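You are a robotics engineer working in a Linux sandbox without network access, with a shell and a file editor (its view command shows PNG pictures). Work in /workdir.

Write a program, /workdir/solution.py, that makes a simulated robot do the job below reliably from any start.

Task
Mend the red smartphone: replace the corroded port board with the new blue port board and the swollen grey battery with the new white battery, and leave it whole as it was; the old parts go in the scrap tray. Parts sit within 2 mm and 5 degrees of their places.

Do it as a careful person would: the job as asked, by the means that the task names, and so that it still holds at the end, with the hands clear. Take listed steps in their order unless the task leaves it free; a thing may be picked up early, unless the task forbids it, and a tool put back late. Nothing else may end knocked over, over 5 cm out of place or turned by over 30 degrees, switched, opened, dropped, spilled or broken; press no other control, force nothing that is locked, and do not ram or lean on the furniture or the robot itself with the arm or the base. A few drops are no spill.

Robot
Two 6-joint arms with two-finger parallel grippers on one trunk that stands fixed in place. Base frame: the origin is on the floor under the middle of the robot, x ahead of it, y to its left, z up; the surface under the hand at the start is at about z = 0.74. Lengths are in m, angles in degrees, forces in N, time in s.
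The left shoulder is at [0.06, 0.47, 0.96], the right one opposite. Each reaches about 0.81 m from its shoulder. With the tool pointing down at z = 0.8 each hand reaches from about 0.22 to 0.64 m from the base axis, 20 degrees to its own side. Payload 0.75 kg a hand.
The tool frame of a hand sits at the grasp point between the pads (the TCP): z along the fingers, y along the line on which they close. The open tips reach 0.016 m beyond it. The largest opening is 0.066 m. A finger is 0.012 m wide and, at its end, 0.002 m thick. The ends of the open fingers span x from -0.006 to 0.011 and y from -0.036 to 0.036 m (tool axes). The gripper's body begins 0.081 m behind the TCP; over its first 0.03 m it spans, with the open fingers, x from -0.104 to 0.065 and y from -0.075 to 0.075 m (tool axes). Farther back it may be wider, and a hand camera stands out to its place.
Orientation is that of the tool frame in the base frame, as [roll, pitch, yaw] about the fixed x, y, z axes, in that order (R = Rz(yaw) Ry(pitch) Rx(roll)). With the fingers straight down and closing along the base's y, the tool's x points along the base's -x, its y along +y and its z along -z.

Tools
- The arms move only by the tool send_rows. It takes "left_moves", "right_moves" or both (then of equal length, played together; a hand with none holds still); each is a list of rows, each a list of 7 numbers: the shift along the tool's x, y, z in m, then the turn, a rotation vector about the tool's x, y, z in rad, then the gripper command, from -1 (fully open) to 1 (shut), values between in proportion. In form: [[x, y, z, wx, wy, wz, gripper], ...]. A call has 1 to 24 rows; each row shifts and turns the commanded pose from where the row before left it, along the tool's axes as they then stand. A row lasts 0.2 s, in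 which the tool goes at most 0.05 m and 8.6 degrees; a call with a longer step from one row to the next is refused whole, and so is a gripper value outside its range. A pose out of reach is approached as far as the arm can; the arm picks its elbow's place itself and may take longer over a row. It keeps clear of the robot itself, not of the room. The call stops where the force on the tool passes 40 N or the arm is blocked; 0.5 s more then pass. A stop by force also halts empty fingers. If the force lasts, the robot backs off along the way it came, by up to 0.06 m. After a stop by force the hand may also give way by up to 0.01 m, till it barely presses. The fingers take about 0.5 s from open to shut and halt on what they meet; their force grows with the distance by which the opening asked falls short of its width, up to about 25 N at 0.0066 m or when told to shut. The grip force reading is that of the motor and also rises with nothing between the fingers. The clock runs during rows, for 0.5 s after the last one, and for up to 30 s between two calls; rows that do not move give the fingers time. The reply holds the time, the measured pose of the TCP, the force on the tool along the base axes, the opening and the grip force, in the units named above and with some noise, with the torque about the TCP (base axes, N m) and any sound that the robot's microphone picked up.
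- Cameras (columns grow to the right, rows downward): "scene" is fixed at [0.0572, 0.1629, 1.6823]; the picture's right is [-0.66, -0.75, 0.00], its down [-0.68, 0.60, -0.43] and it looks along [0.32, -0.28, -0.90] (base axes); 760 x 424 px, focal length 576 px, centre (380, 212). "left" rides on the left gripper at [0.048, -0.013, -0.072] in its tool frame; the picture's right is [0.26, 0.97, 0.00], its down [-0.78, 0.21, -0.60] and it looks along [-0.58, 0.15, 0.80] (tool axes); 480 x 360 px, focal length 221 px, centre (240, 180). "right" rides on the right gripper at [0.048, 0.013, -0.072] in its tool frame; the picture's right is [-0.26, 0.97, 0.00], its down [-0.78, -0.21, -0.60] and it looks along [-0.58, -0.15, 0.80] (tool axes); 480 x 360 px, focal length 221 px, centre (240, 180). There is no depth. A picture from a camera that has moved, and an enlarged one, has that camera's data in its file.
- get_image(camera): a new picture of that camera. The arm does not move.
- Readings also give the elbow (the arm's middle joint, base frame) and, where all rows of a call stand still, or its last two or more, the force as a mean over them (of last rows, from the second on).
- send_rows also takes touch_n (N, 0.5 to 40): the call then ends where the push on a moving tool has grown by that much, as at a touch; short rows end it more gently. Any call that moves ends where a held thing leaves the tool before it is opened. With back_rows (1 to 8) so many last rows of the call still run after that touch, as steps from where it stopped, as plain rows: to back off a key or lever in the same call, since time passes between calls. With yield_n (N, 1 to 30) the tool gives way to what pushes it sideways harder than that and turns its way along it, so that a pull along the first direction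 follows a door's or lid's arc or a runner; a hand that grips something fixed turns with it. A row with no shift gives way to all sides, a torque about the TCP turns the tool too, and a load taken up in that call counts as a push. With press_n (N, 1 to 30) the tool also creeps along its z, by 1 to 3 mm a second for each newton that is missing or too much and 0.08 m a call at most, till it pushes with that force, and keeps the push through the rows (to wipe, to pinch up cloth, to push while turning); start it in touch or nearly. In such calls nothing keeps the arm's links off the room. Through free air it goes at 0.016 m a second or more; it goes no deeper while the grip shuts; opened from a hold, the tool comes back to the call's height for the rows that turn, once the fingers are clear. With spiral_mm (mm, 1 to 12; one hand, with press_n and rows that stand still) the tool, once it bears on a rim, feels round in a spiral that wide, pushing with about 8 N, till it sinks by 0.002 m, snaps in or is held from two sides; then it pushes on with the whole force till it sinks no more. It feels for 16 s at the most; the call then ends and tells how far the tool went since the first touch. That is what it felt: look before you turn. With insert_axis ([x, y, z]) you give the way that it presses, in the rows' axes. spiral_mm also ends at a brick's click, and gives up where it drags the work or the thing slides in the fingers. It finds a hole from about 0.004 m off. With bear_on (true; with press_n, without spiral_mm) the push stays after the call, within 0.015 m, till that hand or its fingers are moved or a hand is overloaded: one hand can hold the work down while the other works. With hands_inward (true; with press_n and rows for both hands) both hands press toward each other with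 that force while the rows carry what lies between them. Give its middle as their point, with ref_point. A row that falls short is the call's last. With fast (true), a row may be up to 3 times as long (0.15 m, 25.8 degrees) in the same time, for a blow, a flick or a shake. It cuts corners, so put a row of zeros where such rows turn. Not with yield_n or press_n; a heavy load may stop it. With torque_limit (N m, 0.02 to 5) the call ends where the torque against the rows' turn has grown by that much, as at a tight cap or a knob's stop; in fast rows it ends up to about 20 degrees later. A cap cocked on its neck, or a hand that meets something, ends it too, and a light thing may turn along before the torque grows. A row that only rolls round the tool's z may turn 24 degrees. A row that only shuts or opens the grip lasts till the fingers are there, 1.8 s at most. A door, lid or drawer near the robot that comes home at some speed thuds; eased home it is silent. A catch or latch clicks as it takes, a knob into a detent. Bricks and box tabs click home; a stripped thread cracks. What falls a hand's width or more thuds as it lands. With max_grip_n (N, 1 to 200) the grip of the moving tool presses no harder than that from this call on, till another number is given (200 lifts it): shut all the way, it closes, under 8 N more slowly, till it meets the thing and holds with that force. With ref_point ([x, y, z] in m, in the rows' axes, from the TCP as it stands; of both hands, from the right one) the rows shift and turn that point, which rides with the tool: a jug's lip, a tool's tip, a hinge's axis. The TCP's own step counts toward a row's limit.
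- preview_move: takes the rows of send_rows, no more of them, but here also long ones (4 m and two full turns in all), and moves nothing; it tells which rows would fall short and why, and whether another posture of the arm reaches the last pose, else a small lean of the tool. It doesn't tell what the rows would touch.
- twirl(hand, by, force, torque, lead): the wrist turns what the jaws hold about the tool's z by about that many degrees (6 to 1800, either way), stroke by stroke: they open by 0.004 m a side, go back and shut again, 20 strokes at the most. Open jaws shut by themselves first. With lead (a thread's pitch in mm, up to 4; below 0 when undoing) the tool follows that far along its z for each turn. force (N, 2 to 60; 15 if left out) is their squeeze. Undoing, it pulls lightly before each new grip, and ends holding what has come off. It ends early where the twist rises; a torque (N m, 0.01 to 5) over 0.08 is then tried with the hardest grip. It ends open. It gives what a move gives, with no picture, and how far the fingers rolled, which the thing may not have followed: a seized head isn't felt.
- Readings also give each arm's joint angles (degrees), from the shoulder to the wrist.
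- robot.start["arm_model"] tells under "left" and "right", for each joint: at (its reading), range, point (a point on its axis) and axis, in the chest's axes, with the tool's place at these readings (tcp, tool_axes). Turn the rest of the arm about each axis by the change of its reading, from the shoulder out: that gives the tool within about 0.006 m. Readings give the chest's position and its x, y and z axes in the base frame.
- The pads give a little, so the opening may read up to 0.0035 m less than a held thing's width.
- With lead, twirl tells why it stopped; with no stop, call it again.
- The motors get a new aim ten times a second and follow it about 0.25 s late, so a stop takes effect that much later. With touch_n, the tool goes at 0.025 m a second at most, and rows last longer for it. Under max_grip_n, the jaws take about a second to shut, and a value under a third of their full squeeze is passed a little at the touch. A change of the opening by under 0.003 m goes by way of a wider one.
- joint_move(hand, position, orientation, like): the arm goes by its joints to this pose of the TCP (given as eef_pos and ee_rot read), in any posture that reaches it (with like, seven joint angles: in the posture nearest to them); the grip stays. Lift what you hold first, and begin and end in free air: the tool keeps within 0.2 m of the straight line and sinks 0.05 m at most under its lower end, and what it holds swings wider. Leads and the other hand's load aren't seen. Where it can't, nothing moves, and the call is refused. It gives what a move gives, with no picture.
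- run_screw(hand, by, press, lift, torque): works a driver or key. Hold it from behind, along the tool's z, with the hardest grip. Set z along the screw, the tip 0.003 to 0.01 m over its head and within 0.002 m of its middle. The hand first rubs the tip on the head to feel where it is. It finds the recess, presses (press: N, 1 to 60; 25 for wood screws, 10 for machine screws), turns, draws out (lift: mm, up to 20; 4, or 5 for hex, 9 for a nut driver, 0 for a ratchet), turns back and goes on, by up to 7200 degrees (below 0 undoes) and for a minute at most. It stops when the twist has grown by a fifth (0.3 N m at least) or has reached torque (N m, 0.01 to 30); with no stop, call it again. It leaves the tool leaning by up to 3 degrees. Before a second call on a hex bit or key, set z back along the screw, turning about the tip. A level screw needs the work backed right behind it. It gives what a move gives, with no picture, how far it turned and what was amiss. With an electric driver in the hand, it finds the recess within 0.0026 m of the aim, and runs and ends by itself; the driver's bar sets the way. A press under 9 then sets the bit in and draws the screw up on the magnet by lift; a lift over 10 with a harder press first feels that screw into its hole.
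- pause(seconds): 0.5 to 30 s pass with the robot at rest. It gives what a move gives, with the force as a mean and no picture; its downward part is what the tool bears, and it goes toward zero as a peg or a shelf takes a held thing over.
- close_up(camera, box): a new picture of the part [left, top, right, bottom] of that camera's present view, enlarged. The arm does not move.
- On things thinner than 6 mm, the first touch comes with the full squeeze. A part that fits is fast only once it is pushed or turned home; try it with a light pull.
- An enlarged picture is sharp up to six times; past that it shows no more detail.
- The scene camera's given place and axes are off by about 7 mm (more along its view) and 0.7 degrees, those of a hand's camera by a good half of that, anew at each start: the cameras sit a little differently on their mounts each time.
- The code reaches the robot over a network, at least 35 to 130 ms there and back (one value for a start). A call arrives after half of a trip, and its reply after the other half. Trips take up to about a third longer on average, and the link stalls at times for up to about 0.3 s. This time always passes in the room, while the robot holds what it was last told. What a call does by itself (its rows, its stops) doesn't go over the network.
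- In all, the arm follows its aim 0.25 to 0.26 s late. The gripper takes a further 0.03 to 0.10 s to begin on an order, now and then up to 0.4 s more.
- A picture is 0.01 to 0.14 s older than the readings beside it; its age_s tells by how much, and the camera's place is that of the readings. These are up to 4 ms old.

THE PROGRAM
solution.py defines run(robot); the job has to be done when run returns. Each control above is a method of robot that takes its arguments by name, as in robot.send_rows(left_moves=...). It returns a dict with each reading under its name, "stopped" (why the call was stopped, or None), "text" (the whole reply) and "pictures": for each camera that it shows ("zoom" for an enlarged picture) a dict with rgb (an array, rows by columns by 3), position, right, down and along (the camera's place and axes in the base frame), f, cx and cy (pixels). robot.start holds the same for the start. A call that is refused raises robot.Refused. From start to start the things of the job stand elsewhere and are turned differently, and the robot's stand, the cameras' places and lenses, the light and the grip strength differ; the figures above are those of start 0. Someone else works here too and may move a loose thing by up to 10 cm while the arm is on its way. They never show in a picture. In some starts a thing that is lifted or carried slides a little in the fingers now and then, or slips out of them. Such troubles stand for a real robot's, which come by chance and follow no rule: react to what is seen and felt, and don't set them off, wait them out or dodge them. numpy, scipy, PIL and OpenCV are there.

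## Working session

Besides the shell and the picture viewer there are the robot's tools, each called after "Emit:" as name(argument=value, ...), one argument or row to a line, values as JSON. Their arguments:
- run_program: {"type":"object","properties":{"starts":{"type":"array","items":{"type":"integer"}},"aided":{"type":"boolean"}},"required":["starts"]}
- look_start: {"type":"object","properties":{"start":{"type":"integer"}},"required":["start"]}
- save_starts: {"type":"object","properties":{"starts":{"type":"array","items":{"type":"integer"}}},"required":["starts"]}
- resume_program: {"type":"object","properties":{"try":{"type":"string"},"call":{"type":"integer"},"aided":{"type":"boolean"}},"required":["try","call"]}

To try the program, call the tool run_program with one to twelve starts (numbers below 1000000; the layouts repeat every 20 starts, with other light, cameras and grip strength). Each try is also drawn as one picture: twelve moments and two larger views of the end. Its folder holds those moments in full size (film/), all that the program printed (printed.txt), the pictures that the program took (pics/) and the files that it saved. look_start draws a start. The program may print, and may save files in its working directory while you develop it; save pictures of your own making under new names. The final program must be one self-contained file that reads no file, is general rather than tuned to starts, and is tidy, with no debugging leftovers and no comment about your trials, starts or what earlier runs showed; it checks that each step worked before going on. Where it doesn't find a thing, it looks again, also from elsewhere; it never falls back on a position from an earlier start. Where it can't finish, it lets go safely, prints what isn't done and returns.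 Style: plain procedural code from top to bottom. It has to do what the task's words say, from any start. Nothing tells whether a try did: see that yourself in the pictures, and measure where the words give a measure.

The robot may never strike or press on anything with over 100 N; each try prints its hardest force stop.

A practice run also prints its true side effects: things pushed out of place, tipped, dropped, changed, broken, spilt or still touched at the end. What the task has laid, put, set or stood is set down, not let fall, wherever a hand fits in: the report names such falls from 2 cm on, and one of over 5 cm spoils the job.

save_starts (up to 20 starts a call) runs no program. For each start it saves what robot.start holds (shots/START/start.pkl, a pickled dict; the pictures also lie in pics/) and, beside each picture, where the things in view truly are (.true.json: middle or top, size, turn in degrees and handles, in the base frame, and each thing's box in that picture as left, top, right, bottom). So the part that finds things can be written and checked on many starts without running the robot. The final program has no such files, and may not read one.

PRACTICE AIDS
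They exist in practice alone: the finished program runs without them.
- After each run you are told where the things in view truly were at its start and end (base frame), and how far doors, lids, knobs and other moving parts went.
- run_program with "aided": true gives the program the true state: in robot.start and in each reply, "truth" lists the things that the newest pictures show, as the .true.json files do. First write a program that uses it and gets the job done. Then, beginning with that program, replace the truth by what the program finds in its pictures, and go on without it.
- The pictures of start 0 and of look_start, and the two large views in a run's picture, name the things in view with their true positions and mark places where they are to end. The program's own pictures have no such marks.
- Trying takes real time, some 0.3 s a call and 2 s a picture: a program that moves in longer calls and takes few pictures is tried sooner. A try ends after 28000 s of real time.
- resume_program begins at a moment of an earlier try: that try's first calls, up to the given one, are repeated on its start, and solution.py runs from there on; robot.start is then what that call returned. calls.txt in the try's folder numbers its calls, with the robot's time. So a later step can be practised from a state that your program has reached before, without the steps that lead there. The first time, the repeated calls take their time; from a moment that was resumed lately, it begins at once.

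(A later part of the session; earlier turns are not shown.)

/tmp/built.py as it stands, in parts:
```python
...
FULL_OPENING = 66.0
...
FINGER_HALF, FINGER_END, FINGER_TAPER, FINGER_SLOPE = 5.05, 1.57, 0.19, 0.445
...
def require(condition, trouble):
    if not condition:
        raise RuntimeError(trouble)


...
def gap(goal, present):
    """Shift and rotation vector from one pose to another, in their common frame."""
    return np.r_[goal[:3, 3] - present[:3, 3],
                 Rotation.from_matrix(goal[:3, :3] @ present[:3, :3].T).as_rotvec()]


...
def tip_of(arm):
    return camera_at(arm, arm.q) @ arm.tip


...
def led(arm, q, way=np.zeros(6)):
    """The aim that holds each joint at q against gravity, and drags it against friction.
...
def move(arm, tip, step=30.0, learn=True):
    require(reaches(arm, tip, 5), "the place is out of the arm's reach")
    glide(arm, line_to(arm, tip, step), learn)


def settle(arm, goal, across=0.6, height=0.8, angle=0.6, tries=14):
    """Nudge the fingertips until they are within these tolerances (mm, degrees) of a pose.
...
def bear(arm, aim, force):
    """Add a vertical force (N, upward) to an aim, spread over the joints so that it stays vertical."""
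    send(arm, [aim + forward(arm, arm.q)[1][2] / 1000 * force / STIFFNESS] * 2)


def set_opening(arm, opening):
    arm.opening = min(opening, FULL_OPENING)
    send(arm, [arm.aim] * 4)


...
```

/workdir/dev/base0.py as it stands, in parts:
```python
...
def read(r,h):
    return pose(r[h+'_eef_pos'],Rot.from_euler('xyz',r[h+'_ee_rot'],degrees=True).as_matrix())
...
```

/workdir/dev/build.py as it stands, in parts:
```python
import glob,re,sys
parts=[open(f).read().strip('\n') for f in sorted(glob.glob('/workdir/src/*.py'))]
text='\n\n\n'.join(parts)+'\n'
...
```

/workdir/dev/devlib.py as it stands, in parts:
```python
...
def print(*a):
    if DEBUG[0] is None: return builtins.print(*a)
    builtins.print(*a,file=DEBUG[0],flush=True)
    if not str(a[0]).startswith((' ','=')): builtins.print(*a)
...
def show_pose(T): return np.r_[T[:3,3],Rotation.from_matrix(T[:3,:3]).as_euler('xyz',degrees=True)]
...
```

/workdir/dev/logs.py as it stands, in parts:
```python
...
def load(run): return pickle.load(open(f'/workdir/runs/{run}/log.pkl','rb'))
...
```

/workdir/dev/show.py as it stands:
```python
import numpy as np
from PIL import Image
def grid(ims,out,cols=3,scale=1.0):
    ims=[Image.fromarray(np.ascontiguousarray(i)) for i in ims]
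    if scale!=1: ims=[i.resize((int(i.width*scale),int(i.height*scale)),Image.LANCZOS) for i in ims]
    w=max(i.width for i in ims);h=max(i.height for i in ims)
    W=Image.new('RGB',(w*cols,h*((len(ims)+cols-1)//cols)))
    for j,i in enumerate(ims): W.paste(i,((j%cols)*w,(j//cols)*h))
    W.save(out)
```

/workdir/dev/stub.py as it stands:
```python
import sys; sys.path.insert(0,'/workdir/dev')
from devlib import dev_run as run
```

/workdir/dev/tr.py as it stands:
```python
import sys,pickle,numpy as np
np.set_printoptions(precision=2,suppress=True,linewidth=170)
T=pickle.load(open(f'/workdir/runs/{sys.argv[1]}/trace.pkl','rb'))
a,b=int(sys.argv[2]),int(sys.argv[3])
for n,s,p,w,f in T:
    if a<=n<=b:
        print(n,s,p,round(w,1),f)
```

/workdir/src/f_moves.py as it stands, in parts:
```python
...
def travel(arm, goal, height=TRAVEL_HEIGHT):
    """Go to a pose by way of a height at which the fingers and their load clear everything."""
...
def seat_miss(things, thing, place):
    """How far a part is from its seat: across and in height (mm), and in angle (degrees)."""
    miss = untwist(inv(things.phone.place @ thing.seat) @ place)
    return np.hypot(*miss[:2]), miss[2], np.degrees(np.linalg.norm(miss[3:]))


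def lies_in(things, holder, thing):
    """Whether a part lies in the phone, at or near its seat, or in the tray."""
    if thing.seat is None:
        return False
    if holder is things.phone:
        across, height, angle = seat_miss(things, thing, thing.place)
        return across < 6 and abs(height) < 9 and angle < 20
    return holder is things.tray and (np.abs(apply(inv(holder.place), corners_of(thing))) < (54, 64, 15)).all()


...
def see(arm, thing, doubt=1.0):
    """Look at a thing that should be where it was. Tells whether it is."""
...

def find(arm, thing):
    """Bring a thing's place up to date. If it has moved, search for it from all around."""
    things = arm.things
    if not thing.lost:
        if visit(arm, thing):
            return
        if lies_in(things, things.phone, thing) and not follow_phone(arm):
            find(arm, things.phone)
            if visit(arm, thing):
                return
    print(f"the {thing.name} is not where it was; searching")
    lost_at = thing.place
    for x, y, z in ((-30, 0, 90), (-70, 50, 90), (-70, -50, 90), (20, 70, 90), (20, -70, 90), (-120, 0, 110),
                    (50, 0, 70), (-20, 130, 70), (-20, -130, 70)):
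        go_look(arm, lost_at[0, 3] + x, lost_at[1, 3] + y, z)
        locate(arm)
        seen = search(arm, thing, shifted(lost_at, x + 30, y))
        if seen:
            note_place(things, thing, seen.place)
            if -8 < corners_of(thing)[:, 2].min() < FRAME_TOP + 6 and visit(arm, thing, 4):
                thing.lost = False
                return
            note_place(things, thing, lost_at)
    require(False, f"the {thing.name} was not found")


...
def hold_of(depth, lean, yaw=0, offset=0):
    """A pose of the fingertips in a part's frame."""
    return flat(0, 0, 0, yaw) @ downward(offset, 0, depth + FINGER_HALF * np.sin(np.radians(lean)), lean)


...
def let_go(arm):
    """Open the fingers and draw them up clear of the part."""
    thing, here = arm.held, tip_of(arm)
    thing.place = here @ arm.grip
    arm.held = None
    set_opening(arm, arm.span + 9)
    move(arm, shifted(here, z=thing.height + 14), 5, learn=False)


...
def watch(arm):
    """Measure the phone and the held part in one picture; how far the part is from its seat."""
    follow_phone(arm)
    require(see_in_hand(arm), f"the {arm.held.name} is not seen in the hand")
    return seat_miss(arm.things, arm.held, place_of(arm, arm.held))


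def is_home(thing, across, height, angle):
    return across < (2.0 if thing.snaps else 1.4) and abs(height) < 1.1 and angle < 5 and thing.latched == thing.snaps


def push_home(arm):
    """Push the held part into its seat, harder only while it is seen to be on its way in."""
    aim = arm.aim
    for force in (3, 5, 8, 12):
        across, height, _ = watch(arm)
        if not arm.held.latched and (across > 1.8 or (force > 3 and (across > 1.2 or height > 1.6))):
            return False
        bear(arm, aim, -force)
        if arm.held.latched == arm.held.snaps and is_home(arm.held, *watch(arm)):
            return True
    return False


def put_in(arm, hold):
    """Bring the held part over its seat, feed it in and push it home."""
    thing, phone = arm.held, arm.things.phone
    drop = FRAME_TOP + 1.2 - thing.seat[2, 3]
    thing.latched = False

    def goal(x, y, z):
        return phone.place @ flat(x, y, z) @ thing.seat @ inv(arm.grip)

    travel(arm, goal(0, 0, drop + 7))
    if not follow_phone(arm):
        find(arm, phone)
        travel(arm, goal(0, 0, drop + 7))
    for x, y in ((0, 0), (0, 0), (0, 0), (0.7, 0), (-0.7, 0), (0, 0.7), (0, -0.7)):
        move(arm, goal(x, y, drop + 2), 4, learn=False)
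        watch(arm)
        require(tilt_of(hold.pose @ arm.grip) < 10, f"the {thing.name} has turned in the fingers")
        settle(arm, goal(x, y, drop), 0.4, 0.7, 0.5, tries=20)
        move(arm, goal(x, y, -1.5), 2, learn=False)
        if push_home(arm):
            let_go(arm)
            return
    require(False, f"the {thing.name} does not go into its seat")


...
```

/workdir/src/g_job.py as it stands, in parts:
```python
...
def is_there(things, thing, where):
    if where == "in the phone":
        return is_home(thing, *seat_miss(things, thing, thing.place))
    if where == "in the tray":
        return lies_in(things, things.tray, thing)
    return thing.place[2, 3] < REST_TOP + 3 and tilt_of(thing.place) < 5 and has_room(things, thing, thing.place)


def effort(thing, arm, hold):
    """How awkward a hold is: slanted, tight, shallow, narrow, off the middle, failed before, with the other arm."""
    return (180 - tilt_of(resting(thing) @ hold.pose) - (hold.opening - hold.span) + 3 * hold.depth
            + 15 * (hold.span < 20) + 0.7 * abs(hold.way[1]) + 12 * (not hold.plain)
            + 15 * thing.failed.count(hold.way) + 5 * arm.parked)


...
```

```bash
cd /workdir; cp dev/stub.py solution.py; python3 - <<'E'
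def sub(f,a,b):
    p='/workdir/src/'+f;t=open(p).read();assert t.count(a)==1,(f,a,t.count(a));open(p,'w').write(t.replace(a,b))
sub('f_moves.py','''    """Open the fingers and draw them up clear of the part."""
    thing, here = arm.held, tip_of(arm)
    thing.place = here @ arm.grip
    arm.held = None
''','''    """Take the arm's strain off the part, open the fingers and draw them up clear of it."""
    thing, here = arm.held, tip_of(arm)
    thing.place = here @ arm.grip
    arm.held = None
    bear(arm, led(arm, arm.q), -1.5)
''')
sub('f_moves.py','''def is_home(thing, across, height, angle):
    return across < (2.0 if thing.snaps else 1.4) and abs(height) < 1.1 and angle < 5 and thing.latched == thing.snaps


def push_home(arm):
''','''def is_seated(thing, across, height, angle):
    return across < (2.0 if thing.latched else 1.4) and abs(height) < 1.1 and angle < 5


def push_in(arm):
''')
sub('f_moves.py','''        if arm.held.latched == arm.held.snaps and is_home(arm.held, *watch(arm)):
''','''        if is_seated(arm.held, *watch(arm)):
''')
sub('f_moves.py','''    """Bring the held part over its seat, feed it in and push it home."""''','''    """Bring the held part over its seat, feed it in and let it go there."""''')
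sub('f_moves.py','''        if push_home(arm):
            let_go(arm)
            return
    require(False, f"the {thing.name} does not go into its seat")
''','''        if push_in(arm):
            let_go(arm)
            return
        move(arm, goal(x, y, drop + 9), 4, learn=False)
    require(False, f"the {thing.name} does not go into its seat")


def press_home(arm, thing):
    """Press a seated part from above with the fingertips, so that its latch is sure to take."""
    def over(z):
        return thing.place @ hold_of(thing.height + z, max(arm.lean, 8), offset=FINGER_HALF)

    set_opening(arm, 22)
    travel(arm, over(5))
    settle(arm, over(3), 1.5, 1.5, 2.0)
    move(arm, over(-1.5), 2, learn=False)
    aim = arm.aim
    for force in (4, 9):
        bear(arm, aim, -force)
    thing.latched = abs(gap(tip_of(arm), over(0))[2]) < 2.5
    bear(arm, led(arm, arm.q), 0)
    move(arm, over(14), 5, learn=False)
    set_opening(arm, FULL_OPENING)
''')
sub('g_job.py','''        return is_home(thing, *seat_miss(things, thing, thing.place))
''','''        across, height, angle = seat_miss(things, thing, thing.place)
        return is_seated(thing, across, height, angle) and (not thing.snaps or thing.latched and height < 0.7)
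''')
sub('g_job.py','''    find(arm, thing)
    if is_there(things, thing, where):
        return True
''','''    find(arm, thing)
    if finish(arm, thing, where):
        return True
''')
sub('g_job.py','''        find(arm, thing)
    return is_there(things, thing, where)
''','''        find(arm, thing)
    return finish(arm, thing, where)
''')
sub('g_job.py','''def effort(''','''def finish(arm, thing, where):
    """Press a part home if it latches and lies in its seat. Tells whether it is then where it belongs."""
    things = arm.things
    across, height, angle = seat_miss(things, thing, thing.place)
    if where == "in the phone" and thing.snaps and across < 2 and abs(height) < 1.8 and angle < 5:
        press_home(arm, thing)
        if not see(arm, thing):
            find(arm, thing)
    return is_there(things, thing, where)


def effort(''')
E
cat >> dev/devlib.py <<'E'
_press=press_home
def press_home(arm,thing):
    print(f'  press c{SPY[0].n}',np.array(seat_miss(arm.things,thing,thing.place)),thing.latched);_press(arm,thing);print(f'  pressed c{SPY[0].n}',thing.latched)
E
python3 dev/build.py /tmp/built.py
```

```text
1438 lines
```

Emit:
run_program(
  starts=[56,59,60,52,67,62],
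)

```text
start 56: the program ran to its end; ended at 373 s after 402 calls; force stops 0; side effects: none; picture: runs/023_start56/film.png
truly, at the start (base frame, m): new blue port board middle [0.308, -0.175, 0.756], turned -90.0 degrees; new white battery middle [0.418, -0.175, 0.757], turned -90.0 degrees; red back cover middle [0.363, -0.05, 0.776], turned -90.0 degrees; scrap tray top [0.398, 0.165, 0.752], turned -90.0 degrees; scrap tray middle [0.398, 0.165, 0.757], turned -90.0 degrees; clamped phone middle [0.363, -0.05, 0.764], turned -90.0 degrees; blue work board middle [0.363, -0.05, 0.747], turned -90.0 degrees; repair leaflet middle [0.636, 0.032, 0.873], turned -97.0 degrees
truly, at the end (base frame, m): red back cover middle [0.363, -0.05, 0.776], turned -90.0 degrees; corroded port board middle [0.365, 0.166, 0.753], turned -91.0 degrees; swollen grey battery middle [0.413, 0.164, 0.754], turned -91.0 degrees; scrap tray top [0.398, 0.165, 0.752], turned -90.0 degrees; scrap tray middle [0.398, 0.165, 0.757], turned -90.0 degrees; clamped phone middle [0.363, -0.05, 0.764], turned -90.0 degrees; blue work board middle [0.363, -0.05, 0.747], turned -90.0 degrees
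the phone is mended and the old parts are in the scrap tray

start 59: the program ran to its end; ended at 419 s after 439 calls; force stops 0; side effects: none; picture: runs/023_start59/film.png
truly, at the start (base frame, m): new blue port board middle [0.408, -0.125, 0.756], turned -90.0 degrees; new white battery middle [0.518, -0.125, 0.757], turned -90.0 degrees; red back cover middle [0.463, 0.0, 0.776], turned -90.0 degrees; scrap tray top [0.498, 0.215, 0.752], turned -90.0 degrees; scrap tray middle [0.498, 0.215, 0.757], turned -90.0 degrees; clamped phone middle [0.463, 0.0, 0.764], turned -90.0 degrees; blue work board middle [0.463, 0.0, 0.747], turned -90.0 degrees; repair leaflet middle [0.762, 0.044, 0.873], turned -79.0 degrees
truly, at the end (base frame, m): new blue port board middle [0.416, 0.0, 0.774], turned -90.0 degrees; black speaker bar middle [0.415, 0.0, 0.778], turned -90.0 degrees; red back cover middle [0.463, 0.0, 0.776], turned -90.0 degrees; corroded port board middle [0.467, 0.216, 0.753], turned -90.0 degrees; swollen grey battery middle [0.511, 0.216, 0.754], turned -91.0 degrees; scrap tray top [0.498, 0.216, 0.752], turned -90.0 degrees; scrap tray middle [0.498, 0.216, 0.757], turned -90.0 degrees; clamped phone middle [0.463, 0.0, 0.764], turned -90.0 degrees; blue work board middle [0.463, 0.0, 0.747], turned -90.0 degrees
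trouble with the speaker bar: stopped in row 4 (left hand): the held thing left the tool; the commanded pose is now the measured one
the speaker bar is not where it was; searching
the phone is mended and the old parts are in the scrap tray

start 60: the program ran to its end; ended at 346 s after 353 calls; force stops 0; side effects: none; picture: runs/023_start60/film.png
truly, at the start (base frame, m): new blue port board middle [0.308, -0.125, 0.756], turned -90.0 degrees; new white battery middle [0.418, -0.125, 0.757], turned -90.0 degrees; red back cover middle [0.363, 0.0, 0.776], turned -90.0 degrees; scrap tray top [0.398, 0.215, 0.752], turned -90.0 degrees; clamped phone middle [0.363, 0.0, 0.764], turned -90.0 degrees; blue work board middle [0.363, 0.0, 0.747], turned -90.0 degrees; scrap tray middle [0.398, 0.215, 0.757], turned -90.0 degrees; repair leaflet middle [0.653, -0.074, 0.873], turned -87.0 degrees
truly, at the end (base frame, m): new blue port board middle [0.315, 0.0, 0.774], turned -91.0 degrees; black speaker bar middle [0.315, 0.0, 0.778], turned -91.0 degrees; red back cover middle [0.363, 0.0, 0.776], turned -90.0 degrees; corroded port board middle [0.367, 0.22, 0.753], turned -91.0 degrees; swollen grey battery middle [0.411, 0.217, 0.754], turned -91.0 degrees; scrap tray top [0.397, 0.219, 0.752], turned -91.0 degrees; scrap tray middle [0.397, 0.219, 0.757], turned -91.0 degrees; clamped phone middle [0.363, 0.0, 0.764], turned -90.0 degrees; blue work board middle [0.363, 0.0, 0.747], turned -90.0 degrees
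the phone is mended and the old parts are in the scrap tray

start 52: the program ran to its end; ended at 394 s after 434 calls; force stops 0; side effects: none; picture: runs/023_start52/film.png
truly, at the start (base frame, m): new blue port board middle [0.358, -0.175, 0.756], turned -90.0 degrees; new white battery middle [0.468, -0.175, 0.757], turned -90.0 degrees; red back cover middle [0.413, -0.05, 0.776], turned -90.0 degrees; scrap tray top [0.448, 0.165, 0.752], turned -90.0 degrees; clamped phone middle [0.413, -0.05, 0.764], turned -90.0 degrees; scrap tray middle [0.448, 0.165, 0.757], turned -90.0 degrees; blue work board middle [0.413, -0.05, 0.747], turned -90.0 degrees; repair leaflet middle [0.667, -0.014, 0.873], turned -90.0 degrees
truly, at the end (base frame, m): red back cover middle [0.413, -0.05, 0.776], turned -90.0 degrees; corroded port board middle [0.419, 0.164, 0.753], turned -90.0 degrees; swollen grey battery middle [0.462, 0.166, 0.754], turned -90.0 degrees; scrap tray top [0.448, 0.165, 0.752], turned -90.0 degrees; scrap tray middle [0.448, 0.165, 0.757], turned -90.0 degrees; clamped phone middle [0.413, -0.05, 0.764], turned -90.0 degrees; blue work board middle [0.413, -0.05, 0.747], turned -90.0 degrees
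trouble with the speaker bar: the speaker bar is no longer where it was
the speaker bar is not where it was; searching
the phone is mended and the old parts are in the scrap tray

start 67: the program ran to its end; ended at 414 s after 435 calls; force stops 0; side effects: none; picture: runs/023_start67/film.png
truly, at the start (base frame, m): new blue port board middle [0.408, -0.125, 0.756], turned -90.0 degrees; new white battery middle [0.518, -0.125, 0.757], turned -90.0 degrees; red back cover middle [0.463, 0.0, 0.776], turned -90.0 degrees; scrap tray top [0.498, 0.215, 0.752], turned -90.0 degrees; clamped phone middle [0.463, 0.0, 0.764], turned -90.0 degrees; blue work board middle [0.463, 0.0, 0.747], turned -90.0 degrees; scrap tray middle [0.498, 0.215, 0.757], turned -90.0 degrees
truly, at the end (base frame, m): new blue port board middle [0.415, 0.001, 0.774], turned -91.0 degrees; new white battery middle [0.457, 0.0, 0.775], turned -90.0 degrees; black speaker bar middle [0.415, 0.0, 0.778], turned -91.0 degrees; red back cover middle [0.463, 0.0, 0.776], turned -90.0 degrees; corroded port board middle [0.468, 0.221, 0.753], turned -91.0 degrees; swollen grey battery middle [0.513, 0.217, 0.754], turned -91.0 degrees; scrap tray top [0.498, 0.219, 0.752], turned -91.0 degrees; scrap tray middle [0.498, 0.219, 0.757], turned -91.0 degrees; clamped phone middle [0.463, 0.0, 0.764], turned -90.0 degrees; blue work board middle [0.463, 0.0, 0.747], turned -90.0 degrees
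trouble with the back cover: the fingers did not get down beside the back cover
the phone is mended and the old parts are in the scrap tray

start 62: the program ran to its end; ended at 336 s after 361 calls; force stops 0; side effects: none; picture: runs/023_start62/film.png
truly, at the start (base frame, m): new blue port board middle [0.308, -0.125, 0.756], turned -90.0 degrees; new white battery middle [0.418, -0.125, 0.757], turned -90.0 degrees; red back cover middle [0.363, 0.0, 0.776], turned -90.0 degrees; scrap tray top [0.398, 0.215, 0.752], turned -90.0 degrees; clamped phone middle [0.363, 0.0, 0.764], turned -90.0 degrees; scrap tray middle [0.398, 0.215, 0.757], turned -90.0 degrees; blue work board middle [0.363, 0.0, 0.747], turned -90.0 degrees; repair leaflet middle [0.632, -0.021, 0.873], turned -85.0 degrees
truly, at the end (base frame, m): new blue port board middle [0.316, 0.001, 0.774], turned -90.0 degrees; black speaker bar middle [0.315, 0.0, 0.778], turned -90.0 degrees; red back cover middle [0.363, 0.0, 0.776], turned -90.0 degrees; corroded port board middle [0.368, 0.215, 0.753], turned -90.0 degrees; swollen grey battery middle [0.412, 0.216, 0.754], turned -90.0 degrees; scrap tray middle [0.398, 0.216, 0.757], turned -90.0 degrees; clamped phone middle [0.363, 0.0, 0.764], turned -90.0 degrees; blue work board middle [0.363, 0.0, 0.747], turned -90.0 degrees
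the phone is mended and the old parts are in the scrap tray
```

```bash
cd /workdir; for s in 56 59 60 52 67 62; do echo "--- $s"; awk '/^==/{on=($0~/(bar|cover) in the phone/)} on' runs/023_start$s/debug.txt | grep -v "^   [ml]" | grep -v "hold c\|picked" | cut -c1-100; done
```

```text
--- 56
== c218 speaker bar in the phone
  w c251 [ 1.48  1.72  9.85  0.03 -0.19 -0.28]
  !c261 ['heard: snap']
  w c263 [ 0.22 -0.13 -0.03 -0.04 -0.19 -0.08]
  bear c264 -3
  w c266 [ 0.22 -0.14 -0.09  0.08  0.05 -0.09]
  bear c267 -1.5
  press c272 [ 0.16 -0.    0.16] True
  bear c279 -4
  bear c280 -9
  bear c281 0
  pressed c283 True
=> c286 True [-0.06 -0.12  0.11 -0.02  0.05  0.11]
== c336 back cover in the phone
  w c364 [-0.33  0.34 12.75  0.23 -0.19  0.17]
  w c377 [-0.42 -0.28  1.11  0.24 -0.55 -0.08]
  !c378 ['heard: snap']
  bear c378 -3
  w c380 [ 0.08  0.09  0.04  0.25 -0.06 -0.05]
  bear c381 -1.5
  press c386 [ 0.13 -0.04  0.93] True
  bear c393 -4
  bear c394 -9
  bear c395 0
  pressed c397 True
=> c400 True [ 0.14  0.09  0.02 -0.2   0.08 -0.06]
the phone is mended and the old parts are in the scrap tray
--- 59
== c221 speaker bar in the phone
  !c240 ['stopped in row 4 (left hand): the held thing left the tool; the commanded pose is now the 
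trouble with the speaker bar: stopped in row 4 (left hand): the held thing left the tool; the comman
== c243 speaker bar in the phone
the speaker bar is not where it was; searching
  w c268 [-0.43  0.35  3.33 -0.44  0.68 -0.17]
  !c289 ['heard: snap']
  w c291 [ 0.29 -0.05 -0.07 -0.05  0.13  0.05]
  bear c292 -3
  w c294 [ 0.28 -0.07 -0.05 -0.11  0.13  0.04]
  bear c295 -1.5
  press c300 [ 0.15 -0.08  0.35] True
  bear c306 -4
  bear c307 -9
  bear c308 0
  pressed c310 True
=> c313 True [ 0.06 -0.01 -0.04  0.2   0.21  0.26]
== c364 back cover in the phone
  w c391 [-1.03  0.15 11.2   0.04  0.35  0.35]
  w c415 [ 0.98  0.27  0.99 -0.07 -0.32  0.34]
  !c416 ['heard: snap']
  bear c416 -3
  w c419 [-0.8   0.28  0.03 -0.02  0.11  0.25]
  bear c420 -1.5
  press c425 [0.14 0.31 0.22] True
  bear c430 -4
  bear c431 -9
  bear c432 0
  pressed c434 True
=> c437 True [-0.11  0.15  0.32  0.03  0.13  0.25]
the phone is mended and the old parts are in the scrap tray
--- 60
== c199 speaker bar in the phone
  w c222 [-0.23  0.36  6.59  0.5  -0.07  0.2 ]
  w c227 [ 0.48 -0.46  1.13 -0.15 -0.21 -0.06]
  bear c228 -3
  w c230 [ 0.51 -0.43  1.1  -0.15 -0.19 -0.05]
  bear c231 -1.5
  press c235 [0.18 0.97 1.04] False
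  !c240 ['heard: snap']
  bear c240 -4
  bear c241 -9
  bear c242 0
  pressed c244 True
=> c247 True [ 0.02 -0.03  0.1   0.1   0.44 -0.96]
== c294 back cover in the phone
  w c319 [-0.01 -1.06 11.73  0.05  0.25 -0.01]
  w c331 [-0.83  0.29  1.16  0.05 -0.75 -0.25]
  !c332 ['heard: snap']
  bear c332 -3
  w c334 [-0.43  0.07  0.05  0.08 -0.21 -0.23]
  bear c335 -1.5
  press c340 [ 0.28 -0.25  0.96] True
  bear c344 -4
  bear c345 -9
  bear c346 0
  pressed c348 True
=> c351 True [ 0.04  0.06 -0.02 -0.2   0.14 -0.21]
the phone is mended and the old parts are in the scrap tray
--- 52
== c258 speaker bar in the phone
  w c291 [-0.12 -0.62  6.46 -0.28  0.1  -0.01]
  !c296 ['heard: snap']
  w c298 [ 0.4  -0.24 -0.22  0.05 -0.15 -0.06]
  bear c299 -3
  w c301 [ 0.42 -0.22 -0.22  0.01 -0.13 -0.02]
  bear c302 -1.5
  press c307 [ 0.26 -0.08  0.26] True
  bear c312 -4
  bear c313 -9
  bear c314 0
  pressed c316 True
=> c319 True [ 0.05 -0.18 -0.02  0.05  0.41  0.04]
== c373 back cover in the phone
  w c401 [ 0.81  0.86 12.77  0.07  0.02  0.05]
  w c410 [ 0.43  0.59  1.19  0.1  -0.06 -0.18]
  !c411 ['heard: snap']
  bear c411 -3
  w c414 [ 0.37  0.14 -0.12 -0.04 -0.   -0.1 ]
  bear c415 -1.5
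  press c420 [ 0.07 -0.2   0.47] True
  bear c425 -4
  bear c426 -9
  bear c427 0
  pressed c429 True
=> c432 True [ 0.2   0.07 -0.17 -0.66 -0.13 -0.08]
the phone is mended and the old parts are in the scrap tray
--- 67
== c259 speaker bar in the phone
  w c283 [ 1.36 -2.2  10.1  -0.49 -0.29 -0.08]
  w c287 [ 0.54 -0.73  1.38 -0.23 -0.01  0.14]
  !c288 ['heard: snap']
  bear c288 -3
  w c290 [ 0.02 -0.04 -0.04 -0.23  0.01  0.21]
  !c291 ['heard: pop']
  bear c291 -1.5
  press c295 [0.44 0.87 0.71] False
  !c299 ['heard: snap']
  bear c299 -4
  bear c300 -9
  bear c301 0
  pressed c303 True
=> c306 True [ 0.01 -0.04  0.03  0.13  0.41 -0.67]
== c359 back cover in the phone
  w c386 [ 0.38 -0.06 10.75 -0.19  0.09  0.2 ]
  w c410 [-0.33 -0.25  6.35  0.1   0.87 -0.04]
  !c411 ['heard: snap']
  bear c411 -3
  w c415 [-1.01 -0.78  0.09 -0.01  0.05  0.05]
  bear c416 -1.5
  press c421 [ 0.08 -0.05  0.18] True
  bear c426 -4
  bear c427 -9
  bear c428 0
  pressed c430 True
=> c433 True [-0.05  0.05  0.18 -0.08  0.09  0.08]
the phone is mended and the old parts are in the scrap tray
--- 62
== c202 speaker bar in the phone
  w c226 [-0.5   1.4   6.32  0.34  0.31 -0.22]
  w c232 [ 0.52 -0.64  0.86 -0.16 -0.05  0.04]
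  bear c233 -3
  w c235 [ 0.09 -0.14  0.07  0.02  0.01  0.01]
  !c236 ['heard: pop']
  bear c236 -1.5
  press c240 [ 0.63 -0.62  0.3 ] False
  !c244 ['heard: snap']
  bear c245 -4
  bear c246 -9
  bear c247 0
  pressed c249 True
=> c252 True [ 0.05 -0.05  0.07  0.19  0.29 -0.02]
== c295 back cover in the phone
  w c324 [-0.05  0.58 12.12  0.2   0.04  0.21]
  w c335 [ 0.46 -0.06  1.19  0.42 -0.53 -0.31]
  !c336 ['heard: snap']
  bear c336 -3
  w c339 [ 0.34 -0.01  0.26  0.31 -0.05 -0.18]
  bear c340 -1.5
  press c345 [0.39 0.06 0.78] True
  bear c352 -4
  bear c353 -9
  bear c354 0
  pressed c356 True
=> c359 True [ 0.2   0.09  0.12 -0.29 -0.01 -0.2 ]
the phone is mended and the old parts are in the scrap tray
```

View /workdir/runs/023_start62/film.png

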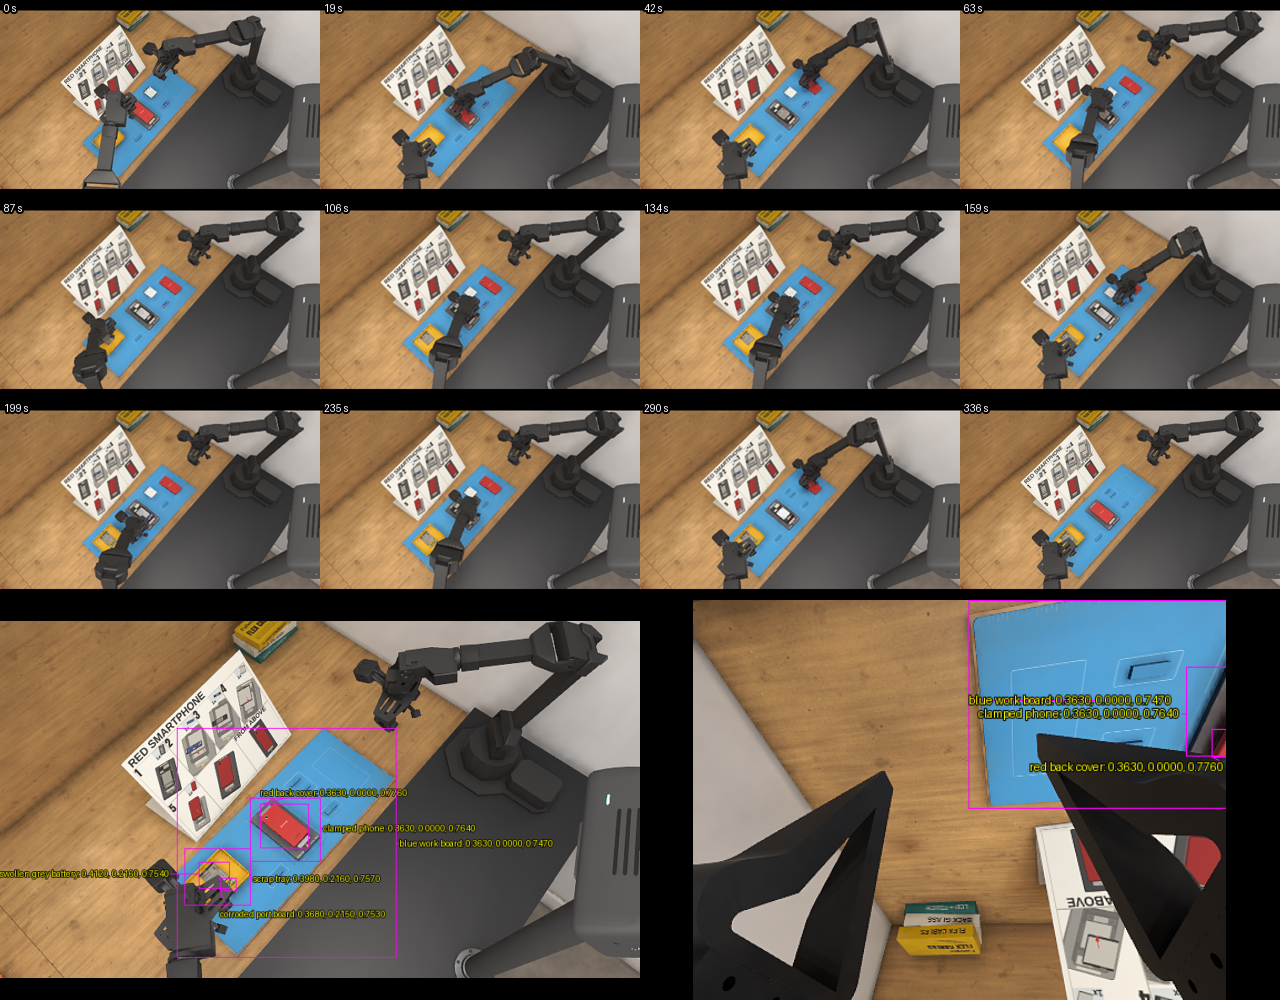

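```bash
cd /workdir; grep -n "scrap tray\|^==\|^=>" runs/023_start60/debug.txt | sed -n '3,14p' | cut -c1-130; n=$(grep -m1 "scrap tray" runs/023_start60/debug.txt | awk '{print substr($2,2)}'); python3 dev/tr.py 023_start60 $n $((n+14)); grep -B8 -A3 "did not get down" runs/023_start67/debug.txt | cut -c1-130; grep -B8 -A8 "no longer where" runs/023_start52/debug.txt | cut -c1-130
```

```text
19:== c50 swollen battery in the tray
30:   m33 c84 scrap tray  True 110 1.0 [ 34.88 215.78  -0.25  -0.01   0.21   0.08] 
37:=> c96 True [-1.01  0.27 -0.23 -0.12 -0.28 -0.15]
38:== c96 speaker bar aside
50:=> c125 True [ 0.14 -1.86 -0.4  -0.05  0.55  0.2 ]
51:== c125 corroded port board in the tray
60:   m61 c145 scrap tray  True 109 1.0 [ 34.45 215.21  -0.4    0.06   0.23  -0.01] 
67:=> c157 True [-0.94  4.89 -0.34  0.31  1.95 -0.7 ]
68:== c157 new port board in the phone
88:=> c199 True [ 0.41  0.38  0.11  0.14 -2.89  0.04]
89:== c199 speaker bar in the phone
117:=> c247 True [ 0.02 -0.03  0.1   0.1   0.44 -0.96]
85 left [  48.82  217.5    43.54  179.72    0.33 -179.78] 49.3 [-7.2  4.6  1. ]
87 left [  48.03  215.82   10.62  179.61   -0.07 -179.98] 49.3 [-6.2  4.7  2.4]
90 left [ 49.51 215.53   8.02 179.61   0.33 179.71] 49.3 [-2.7  1.3  2.2]
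91 left [ 48.87 215.94   3.65 179.61   0.23 179.81] 49.3 [-2.7  2.   5.7]
92 left [ 48.23 216.04   3.85 179.61   0.03 179.92] 49.3 [-3.   2.   1.3]
93 left [ 48.03 215.32   4.05 179.71   0.03 179.92] 59.1 [ 1.6 -1.5  1.2]
94 left [  49.18  215.42   22.74  179.92    0.42 -179.88] 58.9 [ 1.5 -0.5 -5.7]
97 left [  48.9   215.81   41.94  179.71    0.23 -179.88] 58.9 [ 0.4  0.3 -5.2]
98 left [ -51.15   -0.67   48.83 -179.86   -0.04  179.52] 58.9 [-5.6 11.3  2.1]
   l3 c11 right True 387 0.97 jump [-1.57  0.81  0.16] tip [ -88.66 -118.9   131.96]
   l4 c13 right True 280 0.91 jump [-1.97 -1.39 -0.57] tip [ -33.57 -150.54  108.74]
== c18 back cover aside
   m7 c21 phone  True 118 1.0 [-0.06  0.14 -0.28 -0.05  0.25  0.01] 
   m8 c22 back cover  True 141 0.98 [-0.39  0.19 23.31  0.19  0.01 -0.04] 
  hold c22 right lean 16 open 66.0 way (0, 0.0) True [0.   0.   2.89]
   m11 c28 phone  True 92 1.0 [ 0.35  0.17 -0.19  0.02  0.13 -0.02] 
   m12 c29 back cover  True 116 0.95 [ 0.31  0.24 23.29 -0.07  0.26 -0.07] like 0.99
trouble with the back cover: the fingers did not get down beside the back cover
== c42 back cover aside
   m14 c45 phone  True 126 0.98 [ 0.56  0.23 -0.21 -0.03  0.23  0.02] 
   m15 c46 back cover  True 141 0.98 [-0.39  0.32 23.38  0.09  0.01 -0.01] like 1.00
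=> c100 True [-0.78  1.1  -0.56  0.07 -0.17  0.09]
== c100 speaker bar aside
   m40 c104 phone  True 257 0.99 [-0.51  0.32  0.25 -0.2   0.1  -0.  ] 
   m41 c105 speaker bar  True 84 1.0 [-47.1    0.39  27.74  -0.06   0.35  -0.05] 
  hold c105 left lean 12 open 63 way (0, 0) True [0.   0.   1.25]
   m43 c109 phone  True 184 0.74 [-3.63 -0.7   1.88 -0.2   0.28  0.03] 
   m44 c110 phone  True 185 0.74 [-3.7  -0.73  1.91 -0.19  0.28  0.03] 
   m45 c111 speaker bar  False 72 0.86 [-48.96  -0.76  29.73  -0.92  -3.28  -0.51] 
trouble with the speaker bar: the speaker bar is no longer where it was
== c113 speaker bar aside
   m47 c116 phone  True 92 0.77 [-3.75  0.33 -0.04 -0.12  0.06 -0.05] 
   m48 c117 phone  True 112 0.83 [ 9.01  0.2   0.04 -0.14 -0.08 -0.14] 
   m49 c118 speaker bar  False 30 0.36 [-32.42   3.1   27.27   0.66   0.17   0.51] 
   m51 c120 phone  True 160 0.8 [ 9.28  0.34 -0.18 -0.18  0.22  0.03] 
the speaker bar is not where it was; searching
   m53 c123 speaker bar  True 72 1.0 [-46.3    0.12  26.57   0.18   0.24   0.02] like 0.95
   m55 c126 speaker bar  True 74 1.0 [-47.1    0.32  27.71   0.01   0.35  -0.01] like 0.99
```

```bash
cd /workdir; grep -A22 "no longer where" runs/023_start52/debug.txt | tail -15 | cut -c1-130; cd dev; python3 - <<'E'
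from logs import *
L=load('023_start52')
for i in (39,42,46,50,52,54): e=L[i];builtins.print(i,e['kind'],e['n'],e['ok'],e['good'],round(e['share'],2),show_pose(e['T']), np.degrees(e['state']['errors'][:6]))
E
python3 logs.py 023_start52:39,40,42,43,46,47,48,51
```

```text
   m55 c126 speaker bar  True 74 1.0 [-47.1    0.32  27.71   0.01   0.35  -0.01] like 0.99
  hold c126 left lean 12 open 63 way (0, 0) True [0.   0.   1.25]
   m57 c130 speaker bar  True 74 1.0 [-46.97   0.29  27.88  -0.02   0.32  -0.02] like 0.97
  !c145 ['heard: pop']
   m59 c148 speaker bar HELD True 84 1.0 [-46.46   1.6   43.37  -0.34   0.1   -0.48] 
  picked c148 [-0.03 -0.1   1.08] 50.8
   m62 c153 speaker bar HELD True 84 1.0 [-69.66 108.28  15.28  -0.    -0.01   0.06] 
  bear c156 -1.5
   m64 c160 speaker bar  True 84 1.0 [-70.79 109.01   6.96  -0.13   0.33   0.12] like 0.89
=> c160 True [-0.79 -0.99 -0.34 -0.13  0.33  0.12]
== c160 corroded port board in the tray
   m66 c164 phone  True 148 0.63 [ 8.86  0.66 -0.01 -0.07  0.23 -0.26] 
   m67 c165 phone  True 201 0.94 [ 0.33  0.75 -0.13  0.02  0.18 -0.28] 
   m68 c166 corroded port board  True 101 0.79 [-47.5    0.7   25.11  -0.14   0.43  -0.26] 
  hold c166 left lean 12 open 63 way (0, 0) True [0.   0.   0.45]
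39 locate 103 True 141 0.72 [-111.49  -14.36  128.46  131.82    3.53  104.46] [-0.33 -0.39  0.32  2.87 -0.66  1.61]
42 locate 108 True 127 0.72 [-111.15  -14.06  115.77  131.73    3.67  104.38] [-0.41 -0.38  0.59  2.78 -0.78  1.86]
46 locate 115 True 153 0.74 [-115.16  -13.77  129.46  131.84    3.33  104.07] [-0.41 -0.37  0.65  2.87 -0.85  1.92]
50 locate 119 True 155 0.75 [-115.21  -13.84  129.62  131.83    3.33  104.06] [-0.4  -0.36  0.65  2.87 -0.85  1.93]
52 locate 122 True 247 0.85 [-131.97  -13.93  171.91  131.99    3.4   104.21] [-0.4  -0.37  0.65  2.87 -0.85  1.94]
54 locate 125 True 148 0.74 [-111.29  -11.75  128.56  131.99    3.49  104.61] [-0.34 -0.23  0.54  2.94 -0.99  1.76]
```

View /workdir/pics/a.png

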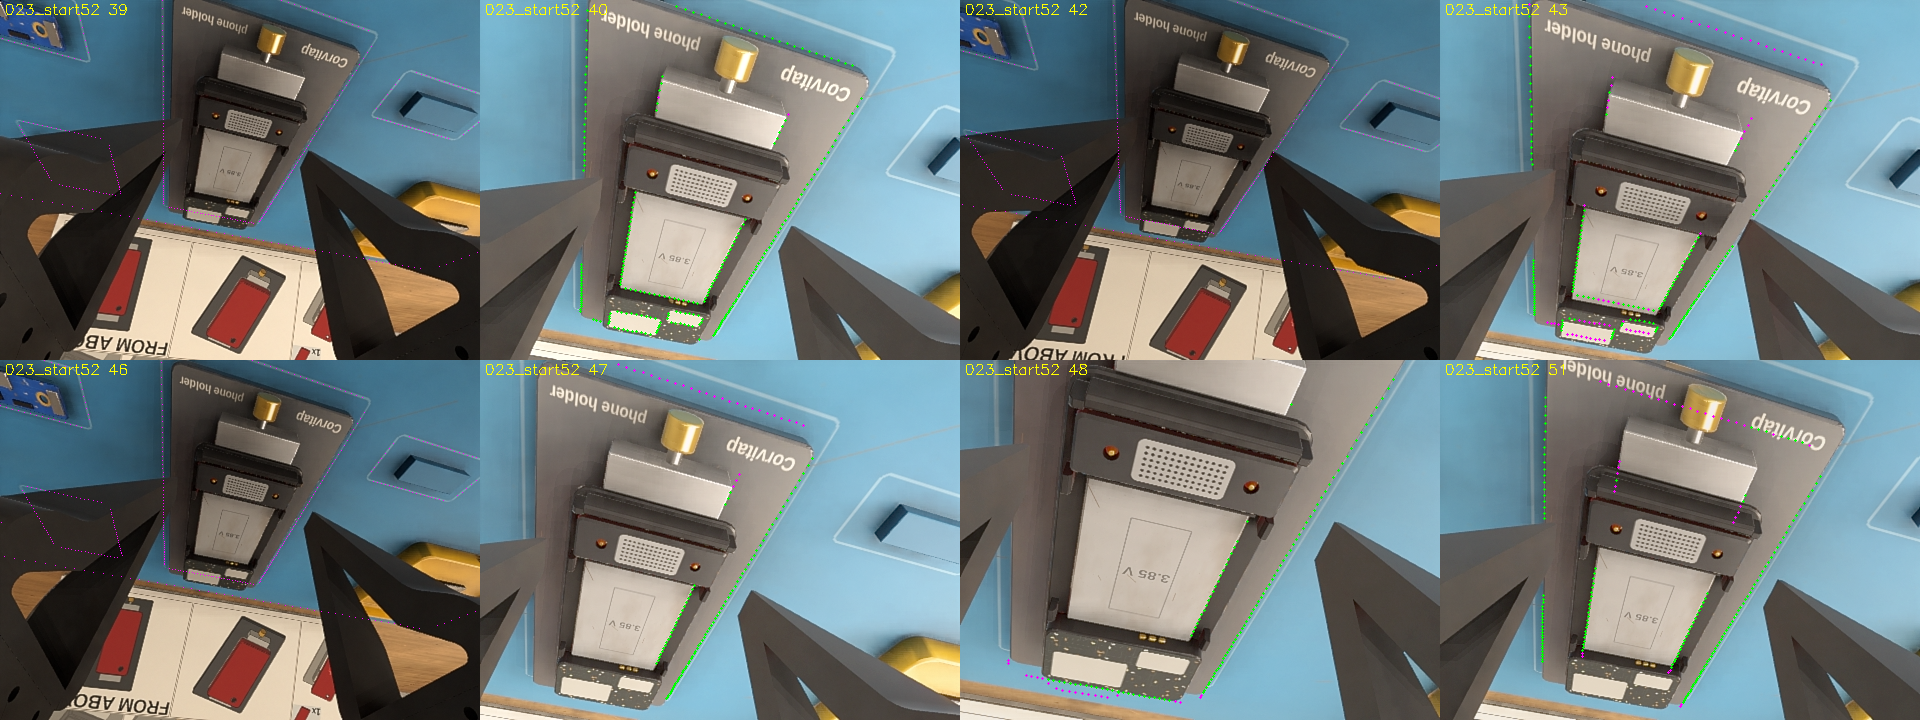

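```bash
cd /workdir; ls runs/023_start52/pics | sed -n '1,6p'; ls runs/023_start52/pics | wc -l; sed -n '105,113p' runs/023_start52/calls.txt; python3 dev/tr.py 023_start52 102 116; python3 - <<'E'
import glob,json,numpy as np
F=sorted(glob.glob('/workdir/runs/023_start52/pics/*.json'))
print(open(F[60]).read()[:700])
E
```

```text
000_left.json
000_left.png
000_right.json
000_right.png
000_scene.json
000_scene.png
350
105 95.0 s close_up
106 97.0 s send_rows
107 98.5 s send_rows
108 98.5 s get_image
109 99.0 s close_up
110 99.2 s close_up
111 99.3 s close_up
112 100.7 s send_rows
113 101.5 s joint_move
102 left [ -47.73   -0.49   47.59  180.     12.13 -179.94] 59.0 [-8.5 17.6  0.9]
106 left [ -47.69   -0.83   47.78  179.94   11.81 -179.8 ] 62.6 [-8.6 16.1  0.6]
107 left [ -46.45   -0.12   34.97  179.96   12.23 -179.99] 62.6 [ 2.5 -5.4  2.2]
112 left [ -47.07    0.81   42.23  179.67   12.03 -179.79] 62.6 [ 2.8 -4.8 -4.7]
113 left [ -47.17    1.01   42.73  179.67   12.04 -179.79] 62.6 [-0.9  1.9 -5.3]
114 left [-50.69   0.1   48.53 179.68  12.04 179.7 ] 62.6 [ 4.1 -8.  -3.3]
{"position": [0.2955, -0.0633, 0.8727], "right": [-0.1903, 0.9813, -0.0309], "down": [0.6141, 0.1435, 0.776], "along": [0.7659, 0.1288, -0.6299], "f": 221.2, "cx": 240.0, "cy": 180.0, "age_s": 0.101}
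```

```bash
cd /workdir; python3 - <<'E'
import glob,json,numpy as np,os
np.set_printoptions(precision=2,suppress=True,linewidth=170)
F=sorted(glob.glob('/workdir/runs/023_start52/pics/*.json'))
for f in F[58:76]:
    j=json.load(open(f));print(os.path.basename(f),np.array(j['position'])*1000,np.array(j['along'])*1000,j.get('age_s'))
# how often does the camera move between a picture and the following zoom?
for d in sorted(glob.glob('/workdir/runs/0[12][39]_start*')):
    F=sorted(glob.glob(d+'/pics/*.json'));last=None;out=[]
    for f in F:
        j=json.load(open(f));p=np.array(j['position'])*1000+100*np.array(j['along'])
        if 'zoom' in f and last is not None and np.linalg.norm(p-last)>0.45: out.append((os.path.basename(f)[:3],round(float(np.linalg.norm(p-last)),1)))
        if 'zoom' not in f: last=p
    print(os.path.basename(d),len(F),out)
E
```

```text
134_zoom.json [295.5 -63.3 872.6] [ 765.9  128.9 -629.9] 0.101
135_zoom.json [295.5 -63.3 872.6] [ 765.9  128.8 -629.9] 0.088
136_left.json [295.5 -63.3 872.7] [ 765.9  128.8 -629.9] 0.101
137_zoom.json [295.5 -63.4 872.8] [ 766.   128.6 -629.9] 0.092
139_left.json [278.6 -63.2 914.5] [ 763.2  134.  -632.2] 0.11
140_zoom.json [278.6 -63.6 916. ] [ 763.1  132.9 -632.4] 0.092
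143_left.json [299.4 -61.7 871.4] [ 763.3  134.1 -631.9] 0.111
144_zoom.json [299.5 -61.8 871.4] [ 763.4  134.  -631.8] 0.098
147_left.json [300.4 -63.8 864.6] [ 768.8  123.5 -627.5] 0.108
148_zoom.json [300.4 -63.8 864.5] [ 768.7  123.5 -627.6] 0.102
168_left.json [299.5 -61.9 867.9] [ 767.7  128.2 -627.9] 0.111
169_zoom.json [299.5 -61.8 868. ] [ 767.7  128.2 -627.9] 0.088
171_left.json [277.9  43.6 867.5] [ 765.8  121.9 -631.4] 0.084
174_left.json [277.6  43.9 839.6] [ 765.   117.8 -633.2] 0.109
175_zoom.json [277.6  43.9 839.5] [ 765.   117.9 -633.2] 0.102
182_left.json [277.6  43.5 850. ] [ 767.7  112.5 -630.9] 0.1
183_zoom.json [277.6  43.5 850. ] [ 767.7  112.5 -630.9] 0.107
186_left.json [303.3 -63.3 865.6] [ 808.5  126.7 -574.8] 0.088
013_start2 135 [('193', 0.5)]
019_start51 156 [('220', 2.0)]
019_start52 180 [('116', 0.7), ('142', 1.4), ('159', 0.6), ('160', 0.6), ('177', 0.5), ('211', 0.5)]
019_start53 144 []
019_start54 171 [('025', 0.7), ('093', 0.5), ('353', 1.0)]
019_start55 162 [('156', 0.6), ('163', 0.6), ('167', 1.1), ('171', 1.3), ('247', 0.7)]
019_start56 226 [('362', 1.4), ('406', 0.5), ('424', 0.5)]
019_start57 142 [('210', 0.5)]
019_start58 167 [('285', 0.6)]
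019_start59 337 [('547', 0.5), ('548', 1.0)]
019_start60 171 [('006', 0.6), ('175', 0.5), ('188', 0.5)]
019_start61 185 [('214', 0.8), ('370', 0.9), ('371', 1.0)]
019_start69 170 [('096', 0.5), ('155', 0.8), ('188', 0.5), ('224', 1.0)]
023_start52 175 [('031', 0.5), ('032', 0.7), ('125', 0.9), ('126', 0.9), ('127', 1.0), ('140', 1.6), ('196', 1.5), ('197', 1.7)]
023_start56 157 [('143', 0.5), ('155', 0.5), ('170', 1.9), ('376', 0.5)]
023_start59 165 [('278', 0.6)]
023_start60 147 [('115', 0.9), ('116', 1.0)]
023_start62 153 [('261', 0.8)]
023_start67 163 [('006', 0.5), ('130', 0.5), ('450', 3.3), ('451', 4.4)]
```

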